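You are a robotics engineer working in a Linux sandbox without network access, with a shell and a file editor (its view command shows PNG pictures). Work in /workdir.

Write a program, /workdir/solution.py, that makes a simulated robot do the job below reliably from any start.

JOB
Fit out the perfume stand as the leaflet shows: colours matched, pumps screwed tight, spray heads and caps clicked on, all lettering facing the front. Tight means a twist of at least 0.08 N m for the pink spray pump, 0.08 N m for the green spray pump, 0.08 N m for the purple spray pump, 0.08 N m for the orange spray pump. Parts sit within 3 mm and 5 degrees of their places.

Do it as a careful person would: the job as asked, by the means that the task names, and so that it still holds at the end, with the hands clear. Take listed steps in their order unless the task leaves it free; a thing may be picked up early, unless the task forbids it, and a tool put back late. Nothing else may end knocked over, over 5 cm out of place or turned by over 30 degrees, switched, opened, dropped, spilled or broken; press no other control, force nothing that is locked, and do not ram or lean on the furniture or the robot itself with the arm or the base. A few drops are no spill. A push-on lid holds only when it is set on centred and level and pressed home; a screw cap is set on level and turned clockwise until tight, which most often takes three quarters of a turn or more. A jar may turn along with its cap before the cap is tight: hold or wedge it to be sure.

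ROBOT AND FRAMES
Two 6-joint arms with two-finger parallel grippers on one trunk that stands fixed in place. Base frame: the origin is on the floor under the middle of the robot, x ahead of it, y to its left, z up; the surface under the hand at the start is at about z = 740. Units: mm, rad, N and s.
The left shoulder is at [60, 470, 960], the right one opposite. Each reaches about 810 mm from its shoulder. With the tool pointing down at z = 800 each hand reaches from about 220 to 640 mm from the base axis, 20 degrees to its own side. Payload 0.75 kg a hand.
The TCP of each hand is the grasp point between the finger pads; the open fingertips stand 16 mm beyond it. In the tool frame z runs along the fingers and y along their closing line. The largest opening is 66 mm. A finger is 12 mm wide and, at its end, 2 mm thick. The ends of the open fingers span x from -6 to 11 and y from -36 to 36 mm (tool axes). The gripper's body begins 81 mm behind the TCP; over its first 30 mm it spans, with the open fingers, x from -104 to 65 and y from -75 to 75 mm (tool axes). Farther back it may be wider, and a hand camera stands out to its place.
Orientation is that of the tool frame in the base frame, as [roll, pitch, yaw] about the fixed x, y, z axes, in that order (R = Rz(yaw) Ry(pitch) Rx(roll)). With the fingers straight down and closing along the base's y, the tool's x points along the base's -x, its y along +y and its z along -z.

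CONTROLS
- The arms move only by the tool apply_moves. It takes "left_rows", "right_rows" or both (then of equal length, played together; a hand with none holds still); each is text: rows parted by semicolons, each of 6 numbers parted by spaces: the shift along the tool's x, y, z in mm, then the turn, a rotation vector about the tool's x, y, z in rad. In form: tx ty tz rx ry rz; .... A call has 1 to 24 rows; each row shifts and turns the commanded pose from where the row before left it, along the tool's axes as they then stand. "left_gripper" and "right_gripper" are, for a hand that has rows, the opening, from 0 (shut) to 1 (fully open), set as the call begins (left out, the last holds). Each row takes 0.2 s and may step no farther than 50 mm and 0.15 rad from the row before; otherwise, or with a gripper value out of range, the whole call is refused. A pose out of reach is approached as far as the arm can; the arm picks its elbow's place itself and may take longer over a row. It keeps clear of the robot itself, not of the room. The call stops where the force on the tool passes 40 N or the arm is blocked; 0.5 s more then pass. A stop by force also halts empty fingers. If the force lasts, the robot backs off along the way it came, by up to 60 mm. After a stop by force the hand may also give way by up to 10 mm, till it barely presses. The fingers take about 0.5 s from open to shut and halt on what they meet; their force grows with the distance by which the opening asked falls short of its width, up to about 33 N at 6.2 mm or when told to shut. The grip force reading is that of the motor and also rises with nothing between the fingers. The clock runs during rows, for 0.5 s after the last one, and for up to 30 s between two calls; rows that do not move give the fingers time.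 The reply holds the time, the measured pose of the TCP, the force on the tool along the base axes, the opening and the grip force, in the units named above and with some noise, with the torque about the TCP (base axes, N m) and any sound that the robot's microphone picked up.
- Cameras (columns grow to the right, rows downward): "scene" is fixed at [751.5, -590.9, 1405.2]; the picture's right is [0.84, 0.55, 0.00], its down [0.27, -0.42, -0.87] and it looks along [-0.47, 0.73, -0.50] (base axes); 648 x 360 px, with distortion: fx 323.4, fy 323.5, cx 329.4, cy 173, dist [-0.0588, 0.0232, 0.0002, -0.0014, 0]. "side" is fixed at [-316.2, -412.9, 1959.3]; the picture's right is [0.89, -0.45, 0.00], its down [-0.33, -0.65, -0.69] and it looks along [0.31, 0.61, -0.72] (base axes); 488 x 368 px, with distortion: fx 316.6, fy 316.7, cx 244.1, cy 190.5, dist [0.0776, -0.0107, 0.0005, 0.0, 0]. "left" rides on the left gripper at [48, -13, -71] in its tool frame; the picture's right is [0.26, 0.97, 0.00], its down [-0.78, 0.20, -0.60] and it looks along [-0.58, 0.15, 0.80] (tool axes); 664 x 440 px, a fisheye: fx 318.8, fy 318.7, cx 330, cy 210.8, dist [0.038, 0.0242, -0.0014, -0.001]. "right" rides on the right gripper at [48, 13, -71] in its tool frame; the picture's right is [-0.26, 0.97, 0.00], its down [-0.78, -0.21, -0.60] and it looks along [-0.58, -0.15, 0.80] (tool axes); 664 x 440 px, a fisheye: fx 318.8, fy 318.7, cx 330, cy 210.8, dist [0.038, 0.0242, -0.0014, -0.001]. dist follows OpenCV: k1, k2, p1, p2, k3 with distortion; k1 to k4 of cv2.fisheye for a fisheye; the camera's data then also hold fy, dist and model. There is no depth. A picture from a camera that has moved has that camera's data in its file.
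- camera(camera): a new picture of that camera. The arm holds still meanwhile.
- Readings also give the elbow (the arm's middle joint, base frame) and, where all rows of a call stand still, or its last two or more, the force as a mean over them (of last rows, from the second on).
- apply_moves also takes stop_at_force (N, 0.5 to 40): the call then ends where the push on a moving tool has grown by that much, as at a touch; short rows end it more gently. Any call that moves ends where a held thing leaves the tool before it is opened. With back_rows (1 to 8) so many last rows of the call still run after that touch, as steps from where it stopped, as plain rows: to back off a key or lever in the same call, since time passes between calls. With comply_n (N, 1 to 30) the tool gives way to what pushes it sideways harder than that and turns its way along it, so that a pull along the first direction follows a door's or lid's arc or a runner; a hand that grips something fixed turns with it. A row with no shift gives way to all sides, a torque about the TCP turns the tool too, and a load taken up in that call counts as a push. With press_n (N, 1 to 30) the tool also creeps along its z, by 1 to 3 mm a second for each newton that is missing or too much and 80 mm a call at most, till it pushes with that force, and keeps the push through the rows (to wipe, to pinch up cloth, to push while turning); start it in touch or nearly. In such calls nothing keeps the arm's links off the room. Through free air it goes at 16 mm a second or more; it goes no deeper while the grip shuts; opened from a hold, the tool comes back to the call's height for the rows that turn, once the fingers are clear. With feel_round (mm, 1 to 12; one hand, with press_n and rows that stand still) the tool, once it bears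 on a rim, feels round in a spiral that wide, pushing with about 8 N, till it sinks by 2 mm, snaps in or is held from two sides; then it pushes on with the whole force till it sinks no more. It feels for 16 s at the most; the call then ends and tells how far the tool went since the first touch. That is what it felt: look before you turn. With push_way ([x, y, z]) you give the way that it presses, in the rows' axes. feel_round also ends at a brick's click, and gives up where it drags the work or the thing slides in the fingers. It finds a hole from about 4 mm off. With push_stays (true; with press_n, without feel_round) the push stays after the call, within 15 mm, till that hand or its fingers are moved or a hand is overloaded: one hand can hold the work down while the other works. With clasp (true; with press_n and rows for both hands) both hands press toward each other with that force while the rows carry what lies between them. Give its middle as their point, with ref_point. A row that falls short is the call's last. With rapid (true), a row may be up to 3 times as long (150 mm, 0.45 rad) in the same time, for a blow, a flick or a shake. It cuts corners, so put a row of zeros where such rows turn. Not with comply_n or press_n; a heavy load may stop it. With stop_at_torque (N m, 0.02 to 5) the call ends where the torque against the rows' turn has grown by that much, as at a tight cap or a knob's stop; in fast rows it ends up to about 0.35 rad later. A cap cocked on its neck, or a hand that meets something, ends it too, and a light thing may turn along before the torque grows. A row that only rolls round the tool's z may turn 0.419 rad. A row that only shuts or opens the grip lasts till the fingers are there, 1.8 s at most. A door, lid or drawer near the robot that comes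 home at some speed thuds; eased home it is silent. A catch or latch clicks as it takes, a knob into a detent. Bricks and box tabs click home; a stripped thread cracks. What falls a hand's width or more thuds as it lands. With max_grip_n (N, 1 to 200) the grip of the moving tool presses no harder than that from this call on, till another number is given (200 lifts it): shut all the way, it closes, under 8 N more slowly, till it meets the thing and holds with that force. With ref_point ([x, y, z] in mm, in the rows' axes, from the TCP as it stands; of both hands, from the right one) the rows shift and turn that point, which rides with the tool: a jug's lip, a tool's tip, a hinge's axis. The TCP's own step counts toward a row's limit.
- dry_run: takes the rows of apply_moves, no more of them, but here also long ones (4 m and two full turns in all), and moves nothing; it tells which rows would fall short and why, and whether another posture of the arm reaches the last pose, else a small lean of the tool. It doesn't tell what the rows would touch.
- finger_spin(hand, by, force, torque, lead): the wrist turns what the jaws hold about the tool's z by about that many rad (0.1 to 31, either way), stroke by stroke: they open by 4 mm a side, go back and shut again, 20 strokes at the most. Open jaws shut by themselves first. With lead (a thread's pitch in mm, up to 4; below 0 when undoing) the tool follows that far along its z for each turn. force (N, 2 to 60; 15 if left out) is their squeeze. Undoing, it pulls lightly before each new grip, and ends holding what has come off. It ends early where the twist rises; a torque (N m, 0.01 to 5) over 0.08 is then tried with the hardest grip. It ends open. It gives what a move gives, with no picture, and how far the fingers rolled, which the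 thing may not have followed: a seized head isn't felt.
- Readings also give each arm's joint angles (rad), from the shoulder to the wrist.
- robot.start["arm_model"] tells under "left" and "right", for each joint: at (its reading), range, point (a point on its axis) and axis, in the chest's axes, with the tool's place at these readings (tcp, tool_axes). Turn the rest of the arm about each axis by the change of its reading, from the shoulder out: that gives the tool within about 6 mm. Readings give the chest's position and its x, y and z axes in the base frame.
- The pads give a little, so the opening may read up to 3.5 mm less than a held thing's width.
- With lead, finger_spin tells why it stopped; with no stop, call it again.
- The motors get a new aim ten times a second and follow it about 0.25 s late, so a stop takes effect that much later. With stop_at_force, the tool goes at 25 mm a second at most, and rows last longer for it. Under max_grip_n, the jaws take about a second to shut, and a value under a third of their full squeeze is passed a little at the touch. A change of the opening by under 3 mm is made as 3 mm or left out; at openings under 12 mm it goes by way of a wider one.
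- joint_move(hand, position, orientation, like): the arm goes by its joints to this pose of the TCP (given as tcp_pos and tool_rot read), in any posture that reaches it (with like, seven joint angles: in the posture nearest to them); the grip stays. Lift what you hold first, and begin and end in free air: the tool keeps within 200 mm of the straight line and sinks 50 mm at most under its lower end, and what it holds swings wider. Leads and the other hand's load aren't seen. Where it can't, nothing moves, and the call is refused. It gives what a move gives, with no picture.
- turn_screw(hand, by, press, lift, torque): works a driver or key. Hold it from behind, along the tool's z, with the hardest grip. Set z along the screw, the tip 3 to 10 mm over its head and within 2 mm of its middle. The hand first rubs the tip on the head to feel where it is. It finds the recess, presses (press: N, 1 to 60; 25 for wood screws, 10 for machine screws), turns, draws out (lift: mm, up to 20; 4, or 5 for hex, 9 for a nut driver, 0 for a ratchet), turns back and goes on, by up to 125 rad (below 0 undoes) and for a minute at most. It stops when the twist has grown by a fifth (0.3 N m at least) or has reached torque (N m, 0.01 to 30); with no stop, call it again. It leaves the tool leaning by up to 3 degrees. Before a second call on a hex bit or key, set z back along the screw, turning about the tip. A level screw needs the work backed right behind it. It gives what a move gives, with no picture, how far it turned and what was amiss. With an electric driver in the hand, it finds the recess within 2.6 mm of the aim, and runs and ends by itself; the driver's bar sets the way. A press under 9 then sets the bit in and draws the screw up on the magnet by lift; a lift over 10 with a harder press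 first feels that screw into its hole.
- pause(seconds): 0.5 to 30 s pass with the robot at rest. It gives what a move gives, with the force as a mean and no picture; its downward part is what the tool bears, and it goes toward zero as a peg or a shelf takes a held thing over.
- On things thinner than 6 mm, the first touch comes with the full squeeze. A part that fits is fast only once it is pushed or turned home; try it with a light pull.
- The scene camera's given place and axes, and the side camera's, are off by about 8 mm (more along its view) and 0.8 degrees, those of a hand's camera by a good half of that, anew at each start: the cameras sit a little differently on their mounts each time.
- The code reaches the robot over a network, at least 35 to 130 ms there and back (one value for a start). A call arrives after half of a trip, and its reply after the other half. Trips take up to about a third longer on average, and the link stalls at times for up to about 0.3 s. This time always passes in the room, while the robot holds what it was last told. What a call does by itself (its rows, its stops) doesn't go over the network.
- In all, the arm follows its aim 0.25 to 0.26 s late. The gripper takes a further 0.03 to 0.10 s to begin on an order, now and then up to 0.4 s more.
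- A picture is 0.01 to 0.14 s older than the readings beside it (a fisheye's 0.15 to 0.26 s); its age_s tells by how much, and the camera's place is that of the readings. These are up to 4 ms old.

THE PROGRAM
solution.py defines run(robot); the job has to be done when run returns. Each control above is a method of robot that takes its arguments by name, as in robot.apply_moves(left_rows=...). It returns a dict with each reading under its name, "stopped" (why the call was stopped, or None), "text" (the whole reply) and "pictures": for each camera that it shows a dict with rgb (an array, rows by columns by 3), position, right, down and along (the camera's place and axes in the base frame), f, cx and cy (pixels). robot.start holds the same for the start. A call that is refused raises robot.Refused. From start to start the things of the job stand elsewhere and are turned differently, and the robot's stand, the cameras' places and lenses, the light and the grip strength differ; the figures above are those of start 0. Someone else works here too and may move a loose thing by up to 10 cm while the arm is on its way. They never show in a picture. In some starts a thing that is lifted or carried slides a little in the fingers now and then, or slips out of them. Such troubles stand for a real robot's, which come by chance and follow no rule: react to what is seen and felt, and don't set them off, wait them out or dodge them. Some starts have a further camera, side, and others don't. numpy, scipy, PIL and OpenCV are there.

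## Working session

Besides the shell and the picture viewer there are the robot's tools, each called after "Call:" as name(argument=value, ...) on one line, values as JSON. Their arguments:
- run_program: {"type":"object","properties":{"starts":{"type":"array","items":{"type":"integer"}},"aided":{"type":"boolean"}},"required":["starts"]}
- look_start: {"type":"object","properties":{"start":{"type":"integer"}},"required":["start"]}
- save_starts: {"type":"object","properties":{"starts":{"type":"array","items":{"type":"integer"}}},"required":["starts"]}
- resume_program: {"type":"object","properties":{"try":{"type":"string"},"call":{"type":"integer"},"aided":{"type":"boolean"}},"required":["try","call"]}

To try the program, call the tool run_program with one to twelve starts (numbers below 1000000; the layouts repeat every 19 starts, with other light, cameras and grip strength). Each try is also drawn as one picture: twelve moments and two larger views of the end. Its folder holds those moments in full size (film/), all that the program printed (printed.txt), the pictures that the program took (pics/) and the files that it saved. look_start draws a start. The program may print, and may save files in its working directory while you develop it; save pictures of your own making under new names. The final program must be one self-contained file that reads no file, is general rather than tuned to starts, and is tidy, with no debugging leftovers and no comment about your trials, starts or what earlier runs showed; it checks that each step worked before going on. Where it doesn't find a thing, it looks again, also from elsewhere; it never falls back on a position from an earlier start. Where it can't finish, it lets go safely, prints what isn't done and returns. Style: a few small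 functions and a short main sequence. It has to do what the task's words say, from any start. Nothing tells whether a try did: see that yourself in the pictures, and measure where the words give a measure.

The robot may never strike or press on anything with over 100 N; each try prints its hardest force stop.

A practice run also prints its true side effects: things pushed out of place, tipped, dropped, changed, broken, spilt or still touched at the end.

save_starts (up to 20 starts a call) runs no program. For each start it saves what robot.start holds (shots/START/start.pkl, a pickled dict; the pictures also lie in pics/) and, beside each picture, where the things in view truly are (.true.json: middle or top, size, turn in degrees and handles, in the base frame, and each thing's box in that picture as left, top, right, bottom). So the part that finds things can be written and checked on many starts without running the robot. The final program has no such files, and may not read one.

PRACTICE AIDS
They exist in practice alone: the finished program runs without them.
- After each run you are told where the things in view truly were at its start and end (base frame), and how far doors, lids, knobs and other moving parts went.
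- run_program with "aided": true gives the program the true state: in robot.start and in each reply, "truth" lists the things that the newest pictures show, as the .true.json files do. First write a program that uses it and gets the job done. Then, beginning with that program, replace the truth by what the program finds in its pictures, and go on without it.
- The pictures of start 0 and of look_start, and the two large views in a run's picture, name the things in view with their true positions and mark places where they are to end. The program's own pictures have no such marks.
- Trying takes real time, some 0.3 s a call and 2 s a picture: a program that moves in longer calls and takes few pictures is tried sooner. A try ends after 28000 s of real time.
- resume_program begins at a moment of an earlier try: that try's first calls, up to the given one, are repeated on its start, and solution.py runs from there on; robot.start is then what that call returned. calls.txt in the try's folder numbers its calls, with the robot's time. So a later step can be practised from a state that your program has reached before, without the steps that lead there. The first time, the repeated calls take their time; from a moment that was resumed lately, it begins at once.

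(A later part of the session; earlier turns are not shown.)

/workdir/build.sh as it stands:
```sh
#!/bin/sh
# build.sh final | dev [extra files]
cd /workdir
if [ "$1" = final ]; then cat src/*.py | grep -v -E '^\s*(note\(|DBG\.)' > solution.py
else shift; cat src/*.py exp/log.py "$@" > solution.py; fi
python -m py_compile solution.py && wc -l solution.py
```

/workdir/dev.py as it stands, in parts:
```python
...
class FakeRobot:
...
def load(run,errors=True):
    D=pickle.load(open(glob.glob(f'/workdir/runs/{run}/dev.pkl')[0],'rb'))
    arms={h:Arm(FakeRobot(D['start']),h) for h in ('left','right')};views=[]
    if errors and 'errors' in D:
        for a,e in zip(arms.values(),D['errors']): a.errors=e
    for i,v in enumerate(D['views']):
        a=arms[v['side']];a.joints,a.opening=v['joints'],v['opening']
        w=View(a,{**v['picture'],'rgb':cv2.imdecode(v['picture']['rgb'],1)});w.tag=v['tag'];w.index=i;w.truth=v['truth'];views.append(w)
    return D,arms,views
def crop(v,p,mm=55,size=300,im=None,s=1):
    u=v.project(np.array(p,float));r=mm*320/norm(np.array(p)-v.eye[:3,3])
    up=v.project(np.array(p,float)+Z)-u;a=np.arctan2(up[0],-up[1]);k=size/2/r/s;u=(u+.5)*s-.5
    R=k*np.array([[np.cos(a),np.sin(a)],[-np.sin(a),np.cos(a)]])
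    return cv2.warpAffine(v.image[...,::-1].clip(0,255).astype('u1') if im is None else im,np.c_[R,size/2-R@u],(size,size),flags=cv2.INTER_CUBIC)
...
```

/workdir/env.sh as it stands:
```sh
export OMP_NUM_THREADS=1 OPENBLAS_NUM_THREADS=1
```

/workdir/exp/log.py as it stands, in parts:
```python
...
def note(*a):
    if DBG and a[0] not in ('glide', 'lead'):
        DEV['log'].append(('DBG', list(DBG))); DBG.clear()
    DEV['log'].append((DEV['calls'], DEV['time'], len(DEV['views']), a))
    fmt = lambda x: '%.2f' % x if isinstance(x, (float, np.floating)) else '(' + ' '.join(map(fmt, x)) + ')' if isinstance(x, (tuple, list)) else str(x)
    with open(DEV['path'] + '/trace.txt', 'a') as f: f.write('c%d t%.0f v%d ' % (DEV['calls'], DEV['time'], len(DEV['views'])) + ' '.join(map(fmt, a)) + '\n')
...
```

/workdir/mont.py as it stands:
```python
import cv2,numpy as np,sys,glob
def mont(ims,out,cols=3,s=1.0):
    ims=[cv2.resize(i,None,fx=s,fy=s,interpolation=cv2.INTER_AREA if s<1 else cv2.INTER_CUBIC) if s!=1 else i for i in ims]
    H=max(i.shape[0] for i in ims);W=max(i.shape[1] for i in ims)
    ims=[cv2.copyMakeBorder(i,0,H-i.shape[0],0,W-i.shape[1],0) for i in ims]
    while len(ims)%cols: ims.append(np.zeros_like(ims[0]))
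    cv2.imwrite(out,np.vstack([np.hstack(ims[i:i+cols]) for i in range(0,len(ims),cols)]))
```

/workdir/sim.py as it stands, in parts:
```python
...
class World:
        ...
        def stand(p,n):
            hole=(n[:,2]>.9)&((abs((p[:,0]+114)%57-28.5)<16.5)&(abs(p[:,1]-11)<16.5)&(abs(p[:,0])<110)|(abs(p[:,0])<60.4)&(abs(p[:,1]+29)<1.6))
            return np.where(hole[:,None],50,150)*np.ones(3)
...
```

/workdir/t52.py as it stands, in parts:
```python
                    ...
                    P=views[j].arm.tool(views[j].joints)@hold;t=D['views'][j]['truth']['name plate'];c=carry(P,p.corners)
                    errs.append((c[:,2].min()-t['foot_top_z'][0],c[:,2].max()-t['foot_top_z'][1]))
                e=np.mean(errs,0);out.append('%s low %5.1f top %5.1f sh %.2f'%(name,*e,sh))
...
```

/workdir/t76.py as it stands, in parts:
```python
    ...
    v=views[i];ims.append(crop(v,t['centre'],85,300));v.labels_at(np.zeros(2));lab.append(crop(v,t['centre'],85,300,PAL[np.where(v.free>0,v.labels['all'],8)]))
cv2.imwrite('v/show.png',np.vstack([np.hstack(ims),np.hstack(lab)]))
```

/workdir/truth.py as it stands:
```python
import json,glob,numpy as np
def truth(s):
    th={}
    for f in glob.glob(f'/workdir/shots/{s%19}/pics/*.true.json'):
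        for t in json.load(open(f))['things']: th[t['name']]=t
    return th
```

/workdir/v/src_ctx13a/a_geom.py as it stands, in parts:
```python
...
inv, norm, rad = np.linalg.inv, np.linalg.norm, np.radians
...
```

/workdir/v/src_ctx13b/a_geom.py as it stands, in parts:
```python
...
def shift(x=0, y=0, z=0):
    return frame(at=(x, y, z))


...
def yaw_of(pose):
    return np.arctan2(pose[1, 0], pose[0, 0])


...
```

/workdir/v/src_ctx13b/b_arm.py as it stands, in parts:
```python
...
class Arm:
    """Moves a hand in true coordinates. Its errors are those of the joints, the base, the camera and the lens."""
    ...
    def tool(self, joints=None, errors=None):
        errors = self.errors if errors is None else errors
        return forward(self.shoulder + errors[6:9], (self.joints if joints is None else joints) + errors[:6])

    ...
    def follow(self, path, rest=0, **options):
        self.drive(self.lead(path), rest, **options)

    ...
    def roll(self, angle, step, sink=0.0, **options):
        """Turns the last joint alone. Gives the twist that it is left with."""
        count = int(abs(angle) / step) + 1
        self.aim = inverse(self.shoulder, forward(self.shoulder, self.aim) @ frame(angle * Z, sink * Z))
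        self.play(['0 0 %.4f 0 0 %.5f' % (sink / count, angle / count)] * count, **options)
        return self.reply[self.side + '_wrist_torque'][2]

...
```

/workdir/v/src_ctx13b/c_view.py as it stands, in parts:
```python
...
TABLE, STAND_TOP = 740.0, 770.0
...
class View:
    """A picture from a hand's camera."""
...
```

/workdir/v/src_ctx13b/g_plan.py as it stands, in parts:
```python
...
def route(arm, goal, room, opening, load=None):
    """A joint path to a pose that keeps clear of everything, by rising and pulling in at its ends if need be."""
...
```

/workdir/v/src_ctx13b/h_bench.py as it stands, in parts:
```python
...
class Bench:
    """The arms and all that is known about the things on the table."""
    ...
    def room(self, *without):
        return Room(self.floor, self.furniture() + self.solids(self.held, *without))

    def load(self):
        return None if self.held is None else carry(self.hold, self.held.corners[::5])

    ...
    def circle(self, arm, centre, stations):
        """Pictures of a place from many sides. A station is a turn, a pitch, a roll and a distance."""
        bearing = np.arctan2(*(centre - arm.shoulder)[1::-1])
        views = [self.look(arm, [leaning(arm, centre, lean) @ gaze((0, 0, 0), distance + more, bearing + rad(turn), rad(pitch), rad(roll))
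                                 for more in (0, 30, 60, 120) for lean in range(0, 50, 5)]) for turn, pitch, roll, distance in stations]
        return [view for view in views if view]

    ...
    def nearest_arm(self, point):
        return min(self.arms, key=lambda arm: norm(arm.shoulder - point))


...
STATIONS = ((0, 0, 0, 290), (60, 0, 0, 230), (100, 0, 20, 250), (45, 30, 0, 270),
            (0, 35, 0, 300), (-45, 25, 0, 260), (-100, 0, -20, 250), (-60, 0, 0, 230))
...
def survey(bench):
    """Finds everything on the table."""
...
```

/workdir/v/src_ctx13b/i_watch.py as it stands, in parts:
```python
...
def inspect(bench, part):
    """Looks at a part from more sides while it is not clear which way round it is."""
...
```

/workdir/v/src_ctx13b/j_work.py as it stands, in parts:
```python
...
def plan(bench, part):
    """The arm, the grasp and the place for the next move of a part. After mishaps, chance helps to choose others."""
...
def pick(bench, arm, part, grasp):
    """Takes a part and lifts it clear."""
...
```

```bash
cd /workdir && . ./env.sh && cat > exp/drop.py <<'E'

def drop(bench, rng):
    plate = bench.parts['plate', 'gold']
    inspect(bench, plate)
    arm, grasp, place = plan(bench, plate)
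    pick(bench, arm, plate, grasp)
    path = route(arm, shift(z=70) @ place.poses[0] @ inv(bench.hold), bench.room(), arm.opening, bench.load())
    k = int(rng.integers(1, 9))
    arm.follow(path[:k])
    arm.follow(path[k:k + 3], **{arm.side + '_gripper': 0.15})
    note('DROP', k, (arm.tool() @ bench.hold)[:3, 3], np.degrees(yaw_of(arm.tool() @ bench.hold)))
    return arm, plate
def _run(robot):
    bench = Bench(robot); survey(bench)
    arm, plate = drop(bench, np.random.default_rng(int(abs(bench.stand[0, 3]) * 1000)))
    centre = np.r_[arm.tool()[:2, 3], STAND_TOP]
    bench.held, plate.pose = None, None
    bench.circle(bench.nearest_arm(centre), centre, np.roll(STATIONS, 1, 0)[[0, 1, 3, 4, 6]])
E
./build.sh dev exp/drop.py
```

```text
1951 solution.py
```

Call:
run_program(starts=[171,173,176,178,181,183,186,189], aided=true)

```text
start 171: the program ran to its end; ended at 190 s after 85 calls; force stops 0; side effects: none; picture: runs/026_start171/film.png
truly, at the start (base frame, mm): tester stand middle [395.0, 93.0, 755.0], turned 110.0 degrees; pink perfume bottle middle [543.0, 401.0, 775.0], turned -121.0 degrees; green perfume bottle middle [356.0, 369.0, 783.0], turned -77.0 degrees; purple perfume bottle middle [479.0, 330.0, 783.0], turned 9.0 degrees; orange perfume bottle middle [368.0, 310.0, 783.0], turned -134.0 degrees; name plate middle [315.0, 358.0, 760.0], turned -91.0 degrees; pink spray pump middle [490.0, -137.0, 791.0], turned -90.0 degrees; pink spray head middle [350.0, -227.0, 755.0], turned -90.0 degrees; pink perfume cap middle [415.0, -182.0, 767.0], turned -90.0 degrees; green spray pump middle [490.0, -227.0, 791.0], turned -90.0 degrees; green spray head middle [350.0, -92.0, 755.0], turned -90.0 degrees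; green perfume cap middle [415.0, -137.0, 767.0], turned -90.0 degrees; purple spray pump middle [490.0, -92.0, 791.0], turned -90.0 degrees; purple spray head middle [350.0, -182.0, 755.0], turned -90.0 degrees; purple perfume cap middle [415.0, -227.0, 767.0], turned -90.0 degrees; orange spray pump middle [490.0, -182.0, 791.0], turned -90.0 degrees
truly, at the end (base frame, mm): tester stand middle [395.0, 93.0, 755.0], turned 110.0 degrees; pink perfume bottle middle [543.0, 401.0, 775.0], turned -121.0 degrees; green perfume bottle middle [355.0, 369.0, 783.0], turned -76.0 degrees; purple perfume bottle middle [479.0, 331.0, 783.0], turned 9.0 degrees; orange perfume bottle middle [371.0, 305.0, 783.0], turned -141.0 degrees; name plate middle [355.0, 326.0, 755.0], turned -141.0 degrees; pink spray pump middle [490.0, -137.0, 791.0], turned -90.0 degrees; pink spray head middle [350.0, -227.0, 755.0], turned -90.0 degrees; pink perfume cap middle [415.0, -182.0, 767.0], turned -90.0 degrees; green spray pump middle [490.0, -227.0, 791.0], turned -90.0 degrees; green spray head middle [350.0, -92.0, 755.0], turned -90.0 degrees; green perfume cap middle [415.0, -137.0, 767.0], turned -90.0 degrees; purple spray pump middle [490.0, -92.0, 791.0], turned -90.0 degrees; purple spray head middle [350.0, -182.0, 755.0], turned -90.0 degrees; purple perfume cap middle [415.0, -227.0, 767.0], turned -90.0 degrees; orange spray pump middle [490.0, -182.0, 791.0], turned -90.0 degrees

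start 173: the program ran to its end; ended at 185 s after 85 calls; force stops 0; side effects: none; picture: runs/026_start173/film.png
truly, at the start (base frame, mm): tester stand middle [498.0, 52.0, 755.0], turned 85.0 degrees; pink perfume bottle middle [642.0, 319.0, 775.0], turned -39.0 degrees; green perfume bottle middle [379.0, 408.0, 756.0], turned 121.0 degrees; purple perfume bottle middle [544.0, 229.0, 783.0], turned -68.0 degrees; orange perfume bottle middle [447.0, 218.0, 783.0], turned -4.0 degrees; name plate middle [362.0, 268.0, 760.0], turned -89.0 degrees; pink spray pump middle [540.0, -187.0, 791.0], turned -90.0 degrees; pink spray head middle [400.0, -278.0, 755.0], turned -90.0 degrees; pink perfume cap middle [465.0, -233.0, 767.0], turned -90.0 degrees; green spray pump middle [540.0, -278.0, 791.0], turned -90.0 degrees; green spray head middle [400.0, -143.0, 755.0], turned -90.0 degrees; green perfume cap middle [465.0, -188.0, 767.0], turned -90.0 degrees; purple spray pump middle [540.0, -143.0, 791.0], turned -90.0 degrees; purple spray head middle [400.0, -233.0, 755.0], turned -90.0 degrees; purple perfume cap middle [481.0, -294.0, 761.0], turned 149.0 degrees; orange spray pump middle [540.0, -233.0, 791.0], turned -90.0 degrees
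truly, at the end (base frame, mm): tester stand middle [554.0, 40.0, 755.0], turned 82.0 degrees; pink perfume bottle middle [642.0, 319.0, 775.0], turned -39.0 degrees; green perfume bottle middle [379.0, 408.0, 756.0], turned 121.0 degrees; purple perfume bottle middle [544.0, 229.0, 783.0], turned -68.0 degrees; orange perfume bottle middle [447.0, 218.0, 783.0], turned -4.0 degrees; name plate middle [369.0, 181.0, 747.0], turned -22.0 degrees; pink spray pump middle [540.0, -187.0, 791.0], turned -90.0 degrees; pink spray head middle [400.0, -278.0, 755.0], turned -90.0 degrees; pink perfume cap middle [465.0, -233.0, 767.0], turned -90.0 degrees; green spray pump middle [540.0, -278.0, 791.0], turned -90.0 degrees; green spray head middle [400.0, -143.0, 755.0], turned -90.0 degrees; green perfume cap middle [465.0, -188.0, 767.0], turned -90.0 degrees; purple spray pump middle [540.0, -143.0, 791.0], turned -90.0 degrees; purple spray head middle [400.0, -233.0, 755.0], turned -90.0 degrees; purple perfume cap middle [481.0, -294.0, 761.0], turned 149.0 degrees; orange spray pump middle [540.0, -233.0, 791.0], turned -90.0 degrees

start 176: the program ran to its end; ended at 184 s after 84 calls; force stops 0; side effects: none; picture: runs/026_start176/film.png
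truly, at the start (base frame, mm): tester stand middle [367.0, 44.0, 755.0], turned -95.0 degrees; pink perfume bottle middle [490.0, 370.0, 756.0], turned 100.0 degrees; green perfume bottle middle [280.0, 343.0, 783.0], turned -80.0 degrees; purple perfume bottle middle [425.0, 235.0, 783.0], turned 143.0 degrees; orange perfume bottle middle [278.0, 187.0, 756.0], turned -24.0 degrees; name plate middle [236.0, 309.0, 760.0], turned -91.0 degrees; pink spray pump middle [384.0, -175.0, 791.0], turned -88.0 degrees; pink spray head middle [236.0, -276.0, 755.0], turned -38.0 degrees; pink perfume cap middle [310.0, -222.0, 767.0], turned -88.0 degrees; green spray pump middle [387.0, -265.0, 791.0], turned -88.0 degrees; green spray head middle [243.0, -134.0, 755.0], turned -88.0 degrees; green perfume cap middle [309.0, -177.0, 767.0], turned -88.0 degrees; purple spray pump middle [383.0, -130.0, 791.0], turned -88.0 degrees; purple spray head middle [245.0, -224.0, 755.0], turned -88.0 degrees; purple perfume cap middle [312.0, -267.0, 767.0], turned -88.0 degrees; orange spray pump middle [385.0, -220.0, 791.0], turned -88.0 degrees
truly, at the end (base frame, mm): tester stand middle [367.0, 44.0, 755.0], turned -95.0 degrees; pink perfume bottle middle [490.0, 370.0, 756.0], turned 100.0 degrees; green perfume bottle middle [279.0, 343.0, 783.0], turned -80.0 degrees; purple perfume bottle middle [423.0, 235.0, 783.0], turned 142.0 degrees; orange perfume bottle middle [278.0, 187.0, 756.0], turned -24.0 degrees; name plate middle [235.0, 310.0, 760.0], turned -91.0 degrees; pink spray pump middle [384.0, -175.0, 791.0], turned -88.0 degrees; pink spray head middle [236.0, -276.0, 755.0], turned -38.0 degrees; pink perfume cap middle [310.0, -222.0, 767.0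], turned -88.0 degrees; green spray pump middle [387.0, -265.0, 791.0], turned -88.0 degrees; green spray head middle [243.0, -134.0, 755.0], turned -88.0 degrees; green perfume cap middle [309.0, -177.0, 767.0], turned -88.0 degrees; purple spray pump middle [383.0, -130.0, 791.0], turned -88.0 degrees; purple spray head middle [245.0, -224.0, 755.0], turned -88.0 degrees; purple perfume cap middle [312.0, -267.0, 767.0], turned -88.0 degrees; orange spray pump middle [385.0, -220.0, 791.0], turned -88.0 degrees

start 178: the program ran to its end; ended at 175 s after 84 calls; force stops 0; side effects: none; picture: runs/026_start178/film.png
truly, at the start (base frame, mm): tester stand middle [413.0, 46.0, 755.0], turned -83.0 degrees; pink perfume bottle middle [519.0, 353.0, 783.0], turned 125.0 degrees; green perfume bottle middle [465.0, 271.0, 783.0], turned -88.0 degrees; purple perfume bottle middle [582.0, 318.0, 756.0], turned -136.0 degrees; orange perfume bottle middle [394.0, 267.0, 783.0], turned -74.0 degrees; name plate middle [335.0, 290.0, 760.0], turned -90.0 degrees; pink spray pump middle [488.0, -182.0, 791.0], turned -90.0 degrees; pink spray head middle [348.0, -271.0, 755.0], turned -90.0 degrees; pink perfume cap middle [413.0, -227.0, 767.0], turned -90.0 degrees; green spray pump middle [488.0, -272.0, 791.0], turned -90.0 degrees; green spray head middle [349.0, -136.0, 755.0], turned -90.0 degrees; green perfume cap middle [413.0, -182.0, 767.0], turned -90.0 degrees; purple spray pump middle [489.0, -137.0, 791.0], turned -90.0 degrees; purple spray head middle [348.0, -226.0, 755.0], turned -90.0 degrees; purple perfume cap middle [413.0, -272.0, 767.0], turned -90.0 degrees; orange spray pump middle [488.0, -227.0, 791.0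], turned -90.0 degrees
truly, at the end (base frame, mm): tester stand middle [413.0, 46.0, 755.0], turned -83.0 degrees; pink perfume bottle middle [519.0, 353.0, 783.0], turned 125.0 degrees; green perfume bottle middle [464.0, 271.0, 783.0], turned -88.0 degrees; purple perfume bottle middle [582.0, 318.0, 756.0], turned -136.0 degrees; orange perfume bottle middle [394.0, 267.0, 783.0], turned -74.0 degrees; name plate middle [349.0, 209.0, 753.0], turned -108.0 degrees; pink spray pump middle [488.0, -182.0, 791.0], turned -90.0 degrees; pink spray head middle [348.0, -271.0, 755.0], turned -90.0 degrees; pink perfume cap middle [413.0, -227.0, 767.0], turned -90.0 degrees; green spray pump middle [488.0, -272.0, 791.0], turned -90.0 degrees; green spray head middle [349.0, -136.0, 755.0], turned -90.0 degrees; green perfume cap middle [413.0, -182.0, 767.0], turned -90.0 degrees; purple spray pump middle [489.0, -137.0, 791.0], turned -90.0 degrees; purple spray head middle [348.0, -226.0, 755.0], turned -90.0 degrees; purple perfume cap middle [413.0, -272.0, 767.0], turned -90.0 degrees; orange spray pump middle [488.0, -227.0, 791.0], turned -90.0 degrees

start 181: the program ran to its end; ended at 187 s after 88 calls; force stops 0; side effects: none; picture: runs/026_start181/film.png
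truly, at the start (base frame, mm): tester stand middle [316.0, 55.0, 755.0], turned -140.0 degrees; pink perfume bottle middle [401.0, 330.0, 783.0], turned 121.0 degrees; green perfume bottle middle [291.0, 401.0, 756.0], turned 167.0 degrees; purple perfume bottle middle [445.0, 247.0, 756.0], turned -89.0 degrees; orange perfume bottle middle [242.0, 300.0, 783.0], turned 79.0 degrees; name plate middle [209.0, 286.0, 760.0], turned -92.0 degrees; pink spray pump middle [390.0, -187.0, 791.0], turned -90.0 degrees; pink spray head middle [250.0, -277.0, 755.0], turned -90.0 degrees; pink perfume cap middle [315.0, -232.0, 767.0], turned -90.0 degrees; green spray pump middle [390.0, -277.0, 791.0], turned -90.0 degrees; green spray head middle [250.0, -142.0, 755.0], turned -90.0 degrees; green perfume cap middle [315.0, -187.0, 767.0], turned -90.0 degrees; purple spray pump middle [356.0, -111.0, 753.0], turned 156.0 degrees; purple spray head middle [250.0, -232.0, 755.0], turned -90.0 degrees; purple perfume cap middle [315.0, -277.0, 767.0], turned -90.0 degrees; orange spray pump middle [390.0, -232.0, 791.0], turned -90.0 degrees
truly, at the end (base frame, mm): tester stand middle [316.0, 55.0, 755.0], turned -140.0 degrees; pink perfume bottle middle [400.0, 330.0, 783.0], turned 121.0 degrees; green perfume bottle middle [291.0, 401.0, 756.0], turned 167.0 degrees; purple perfume bottle middle [445.0, 247.0, 756.0], turned -89.0 degrees; orange perfume bottle middle [245.0, 300.0, 783.0], turned 76.0 degrees; name plate middle [265.0, 197.0, 758.0], turned -115.0 degrees; pink spray pump middle [390.0, -187.0, 791.0], turned -90.0 degrees; pink spray head middle [250.0, -277.0, 755.0], turned -90.0 degrees; pink perfume cap middle [315.0, -232.0, 767.0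], turned -90.0 degrees; green spray pump middle [390.0, -277.0, 791.0], turned -90.0 degrees; green spray head middle [250.0, -142.0, 755.0], turned -90.0 degrees; green perfume cap middle [315.0, -187.0, 767.0], turned -90.0 degrees; purple spray pump middle [356.0, -111.0, 753.0], turned 156.0 degrees; purple spray head middle [250.0, -232.0, 755.0], turned -90.0 degrees; purple perfume cap middle [315.0, -277.0, 767.0], turned -90.0 degrees; orange spray pump middle [390.0, -232.0, 791.0], turned -90.0 degrees

start 183: the program ran to its end; ended at 176 s after 86 calls; force stops 0; side effects: none; picture: runs/026_start183/film.png
truly, at the start (base frame, mm): tester stand middle [408.0, -43.0, 755.0], turned -103.0 degrees; pink perfume bottle middle [659.0, 238.0, 775.0], turned 107.0 degrees; green perfume bottle middle [415.0, 231.0, 783.0], turned -149.0 degrees; purple perfume bottle middle [476.0, 246.0, 783.0], turned -127.0 degrees; orange perfume bottle middle [355.0, 204.0, 783.0], turned -59.0 degrees; name plate middle [303.0, 200.0, 760.0], turned -94.0 degrees; pink spray pump middle [490.0, -287.0, 791.0], turned -90.0 degrees; pink spray head middle [350.0, -377.0, 755.0], turned -90.0 degrees; pink perfume cap middle [415.0, -332.0, 767.0], turned -90.0 degrees; green spray pump middle [490.0, -377.0, 791.0], turned -90.0 degrees; green spray head middle [336.0, -228.0, 755.0], turned -66.0 degrees; green perfume cap middle [415.0, -287.0, 767.0], turned -90.0 degrees; purple spray pump middle [490.0, -243.0, 791.0], turned -90.0 degrees; purple spray head middle [338.0, -346.0, 755.0], turned -33.0 degrees; purple perfume cap middle [415.0, -377.0, 767.0], turned -90.0 degrees; orange spray pump middle [490.0, -332.0, 791.0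], turned -90.0 degrees
truly, at the end (base frame, mm): tester stand middle [408.0, -43.0, 755.0], turned -103.0 degrees; pink perfume bottle middle [659.0, 238.0, 775.0], turned 107.0 degrees; green perfume bottle middle [415.0, 231.0, 783.0], turned -149.0 degrees; purple perfume bottle middle [476.0, 246.0, 783.0], turned -127.0 degrees; orange perfume bottle middle [354.0, 208.0, 783.0], turned -56.0 degrees; name plate middle [403.0, 123.0, 749.0], turned -122.0 degrees; pink spray pump middle [490.0, -287.0, 791.0], turned -90.0 degrees; pink spray head middle [350.0, -377.0, 755.0], turned -90.0 degrees; pink perfume cap middle [415.0, -332.0, 767.0], turned -90.0 degrees; green spray pump middle [490.0, -377.0, 791.0], turned -90.0 degrees; green spray head middle [336.0, -228.0, 755.0], turned -66.0 degrees; green perfume cap middle [415.0, -287.0, 767.0], turned -90.0 degrees; purple spray pump middle [490.0, -243.0, 791.0], turned -90.0 degrees; purple spray head middle [338.0, -346.0, 755.0], turned -33.0 degrees; purple perfume cap middle [415.0, -377.0, 767.0], turned -90.0 degrees; orange spray pump middle [490.0, -332.0, 791.0], turned -90.0 degrees

start 186: the program ran to its end; ended at 167 s after 82 calls; force stops 0; side effects: none; picture: runs/026_start186/film.png
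truly, at the start (base frame, mm): tester stand middle [512.0, 140.0, 755.0], turned -105.0 degrees; pink perfume bottle middle [572.0, 391.0, 783.0], turned 131.0 degrees; green perfume bottle middle [436.0, 464.0, 783.0], turned -70.0 degrees; purple perfume bottle middle [637.0, 383.0, 756.0], turned -100.0 degrees; orange perfume bottle middle [465.0, 342.0, 783.0], turned 143.0 degrees; name plate middle [395.0, 396.0, 760.0], turned -83.0 degrees; pink spray pump middle [540.0, -87.0, 791.0], turned -90.0 degrees; pink spray head middle [381.0, -197.0, 755.0], turned -116.0 degrees; pink perfume cap middle [465.0, -132.0, 767.0], turned -90.0 degrees; green spray pump middle [540.0, -177.0, 791.0], turned -90.0 degrees; green spray head middle [400.0, -42.0, 755.0], turned -90.0 degrees; green perfume cap middle [465.0, -87.0, 767.0], turned -90.0 degrees; purple spray pump middle [540.0, -42.0, 791.0], turned -90.0 degrees; purple spray head middle [400.0, -132.0, 755.0], turned -90.0 degrees; purple perfume cap middle [465.0, -177.0, 767.0], turned -90.0 degrees; orange spray pump middle [540.0, -132.0, 791.0], turned -90.0 degrees
truly, at the end (base frame, mm): tester stand middle [512.0, 140.0, 755.0], turned -105.0 degrees; pink perfume bottle middle [569.0, 391.0, 783.0], turned 131.0 degrees; green perfume bottle middle [434.0, 464.0, 783.0], turned -70.0 degrees; purple perfume bottle middle [637.0, 383.0, 756.0], turned -100.0 degrees; orange perfume bottle middle [463.0, 342.0, 783.0], turned 143.0 degrees; name plate middle [416.0, 347.0, 759.0], turned -88.0 degrees; pink spray pump middle [540.0, -87.0, 791.0], turned -90.0 degrees; pink spray head middle [381.0, -197.0, 755.0], turned -116.0 degrees; pink perfume cap middle [465.0, -132.0, 767.0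], turned -90.0 degrees; green spray pump middle [540.0, -177.0, 791.0], turned -90.0 degrees; green spray head middle [400.0, -42.0, 755.0], turned -90.0 degrees; green perfume cap middle [465.0, -87.0, 767.0], turned -90.0 degrees; purple spray pump middle [540.0, -42.0, 791.0], turned -90.0 degrees; purple spray head middle [400.0, -132.0, 755.0], turned -90.0 degrees; purple perfume cap middle [465.0, -177.0, 767.0], turned -90.0 degrees; orange spray pump middle [540.0, -132.0, 791.0], turned -90.0 degrees

start 189: the program ran to its end; ended at 177 s after 85 calls; force stops 0; side effects: none; picture: runs/026_start189/film.png
truly, at the start (base frame, mm): tester stand middle [344.0, -81.0, 755.0], turned 159.0 degrees; pink perfume bottle middle [472.0, 82.0, 775.0], turned 165.0 degrees; green perfume bottle middle [327.0, 84.0, 756.0], turned 82.0 degrees; purple perfume bottle middle [510.0, 283.0, 756.0], turned -69.0 degrees; orange perfume bottle middle [336.0, 240.0, 783.0], turned 128.0 degrees; name plate middle [263.0, 215.0, 760.0], turned -95.0 degrees; pink spray pump middle [432.0, -278.0, 791.0], turned -89.0 degrees; pink spray head middle [294.0, -371.0, 755.0], turned -89.0 degrees; pink perfume cap middle [358.0, -325.0, 767.0], turned -89.0 degrees; green spray pump middle [434.0, -368.0, 791.0], turned -89.0 degrees; green spray head middle [283.0, -228.0, 755.0], turned -137.0 degrees; green perfume cap middle [357.0, -280.0, 767.0], turned -89.0 degrees; purple spray pump middle [432.0, -233.0, 791.0], turned -89.0 degrees; purple spray head middle [293.0, -326.0, 755.0], turned -89.0 degrees; purple perfume cap middle [359.0, -370.0, 767.0], turned -89.0 degrees; orange spray pump middle [433.0, -323.0, 791.0], turned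 -89.0 degrees
truly, at the end (base frame, mm): tester stand middle [344.0, -81.0, 755.0], turned 159.0 degrees; pink perfume bottle middle [472.0, 82.0, 775.0], turned 165.0 degrees; green perfume bottle middle [328.0, 84.0, 756.0], turned 72.0 degrees; purple perfume bottle middle [510.0, 283.0, 756.0], turned -69.0 degrees; orange perfume bottle middle [336.0, 240.0, 783.0], turned 128.0 degrees; name plate middle [326.0, 82.0, 773.0], turned 172.0 degrees; pink spray pump middle [432.0, -278.0, 791.0], turned -89.0 degrees; pink spray head middle [294.0, -371.0, 755.0], turned -89.0 degrees; pink perfume cap middle [358.0, -325.0, 767.0], turned -89.0 degrees; green spray pump middle [434.0, -368.0, 791.0], turned -89.0 degrees; green spray head middle [283.0, -228.0, 755.0], turned -137.0 degrees; green perfume cap middle [357.0, -280.0, 767.0], turned -89.0 degrees; purple spray pump middle [432.0, -233.0, 791.0], turned -89.0 degrees; purple spray head middle [293.0, -326.0, 755.0], turned -89.0 degrees; purple perfume cap middle [359.0, -370.0, 767.0], turned -89.0 degrees; orange spray pump middle [433.0, -323.0, 791.0], turned -89.0 degrees
```

```bash
cd /workdir && . ./env.sh && cat > t82.py <<'E'
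from dev import *
ims=[]
for f in sorted(glob.glob('runs/026_*')):
    D=pickle.load(open(f+'/dev.pkl','rb'));D['views']=D['views'][-5:]
    arms={h:Arm(FakeRobot(D['start']),h) for h in ('left','right')}
    for a,e in zip(arms.values(),D['errors']): a.errors=e
    t=D['views'][-1]['truth']['name plate'];print(f[-3:],t['centre'],t['yaw'],t.get('tilt'),t.get('foot_top_z'),[x[3] for x in D['log'] if x[0]!='DBG' and x[3][0]=='DROP'][0][1:])
    row=[]
    for v in (D['views'][0],D['views'][3]):
        a=arms[v['side']];a.joints,a.opening=v['joints'],v['opening']
        w=View(a,{**v['picture'],'rgb':cv2.imdecode(v['picture']['rgb'],1)});row.append(cv2.putText(crop(w,t['centre'],90,330),f[-3:],(3,14),0,.5,(0,0,255)))
    ims.append(np.hstack(row))
cv2.imwrite('v/show.png',np.vstack([np.hstack(ims[i:i+2]) for i in range(0,8,2)]))
E
timeout 200 python t82.py
```

```text
171 [355.0, 326.0, 755.0] -141.0 94 [748.0, 763.0] (8, array([378.63, 284.03, 849.68]), np.float64(-147.792767999998))
173 [369.0, 181.0, 747.0] -22.0 99 [740.0, 755.0] (8, array([394.62, 162.16, 799.13]), np.float64(-13.23847682238884))
176 [235.0, 310.0, 760.0] -91.0 0 [749.0, 771.0] (2, array([241.38, 292.61, 836.65]), np.float64(-90.72654661859653))
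178 [349.0, 209.0, 753.0] -108.0 65 [740.0, 766.0] (4, array([353.41, 137.65, 853.84]), np.float64(-84.37071095196235))
181 [265.0, 197.0, 758.0] -115.0 7 [740.0, 775.0] (8, array([287.13, 154.43, 841.02]), np.float64(-123.95855151716762))
183 [403.0, 123.0, 749.0] -122.0 90 [748.0, 751.0] (8, array([366.42,  86.21, 842.85]), np.float64(-100.55616176110199))
186 [416.0, 347.0, 759.0] -88.0 0 [748.0, 770.0] (2, array([432.49, 277.61, 836.68]), np.float64(-95.27149376798558))
189 [326.0, 82.0, 773.0] 172.0 90 [772.0, 775.0] (7, array([329.39,  88.19, 829.46]), np.float64(-143.12283127357225))
```

View /workdir/v/show.png

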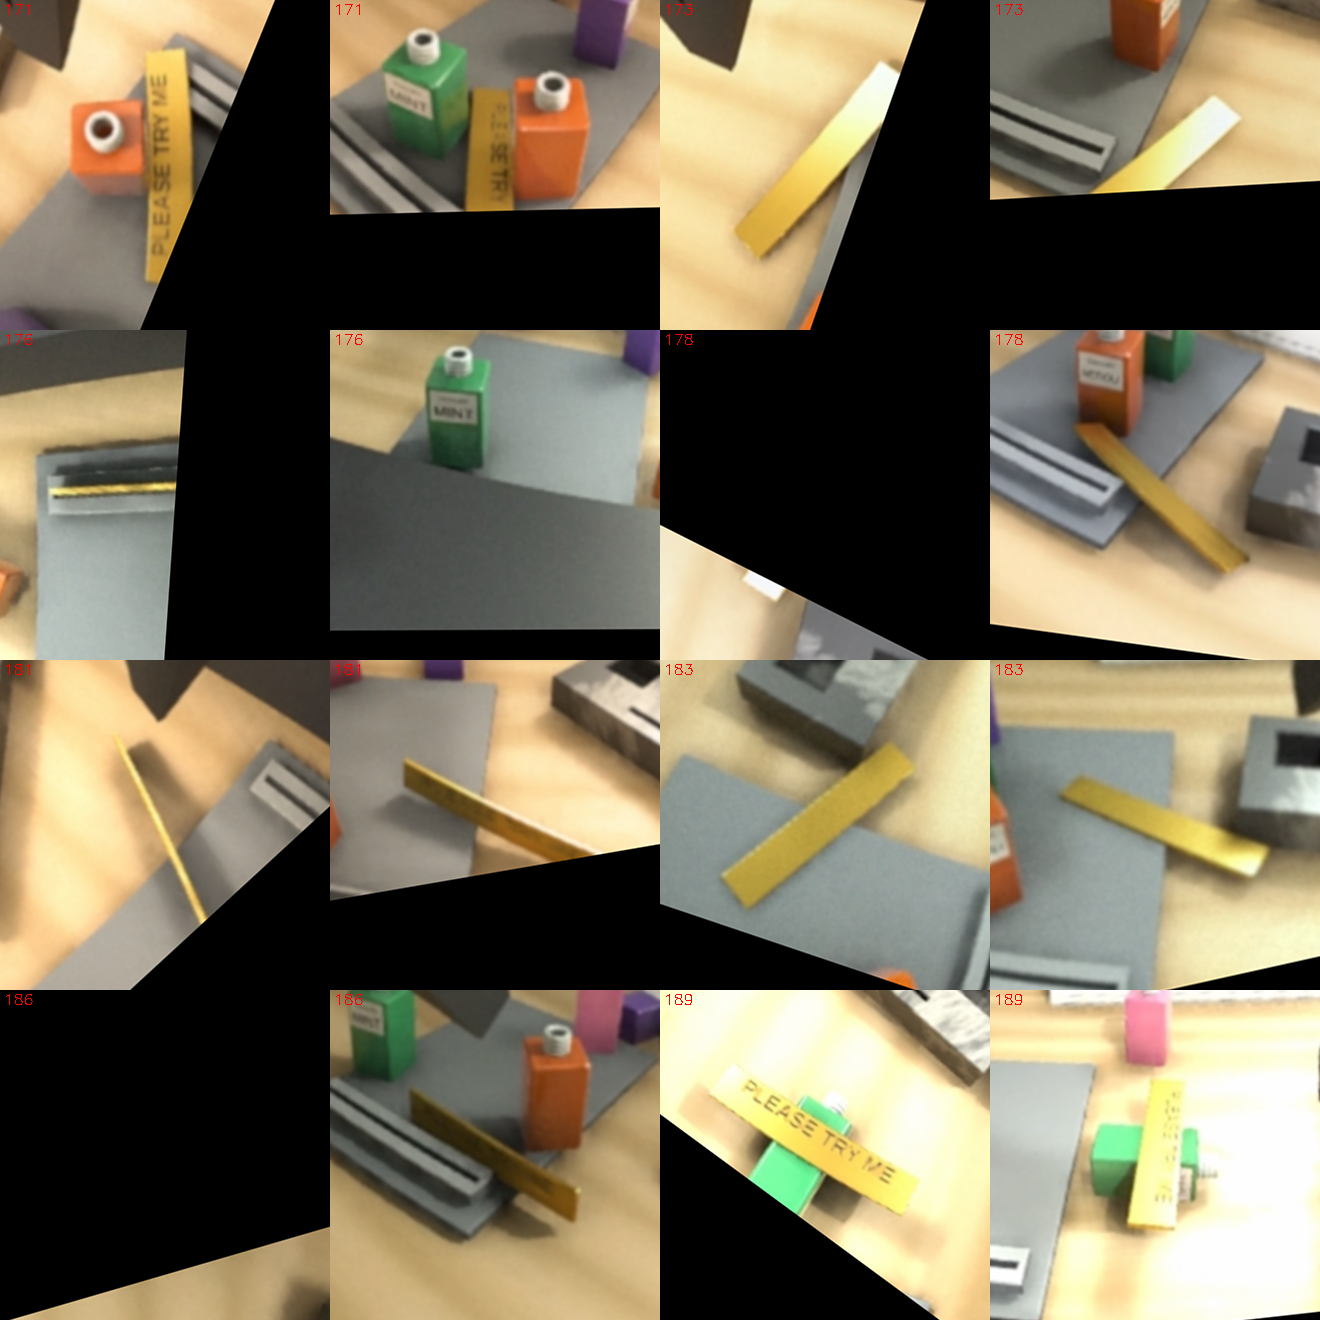

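```bash
cd /workdir && wc -l src/* && ls runs | tail -5 && cat build.sh
```

```text
   83 src/a_geom.py
  196 src/b_arm.py
  169 src/c_view.py
  108 src/d_stand.py
  150 src/e_parts.py
  252 src/f_find.py
  128 src/g_plan.py
  186 src/h_bench.py
  214 src/i_watch.py
  340 src/j_work.py
   51 src/k_main.py
 1877 total
026_start178
026_start181
026_start183
026_start186
026_start189
#!/bin/sh
# build.sh final | dev [extra files]
cd /workdir
if [ "$1" = final ]; then cat src/*.py | grep -v -E '^\s*(note\(|DBG\.)' > solution.py
else shift; cat src/*.py exp/log.py "$@" > solution.py; fi
python -m py_compile solution.py && wc -l solution.py
```

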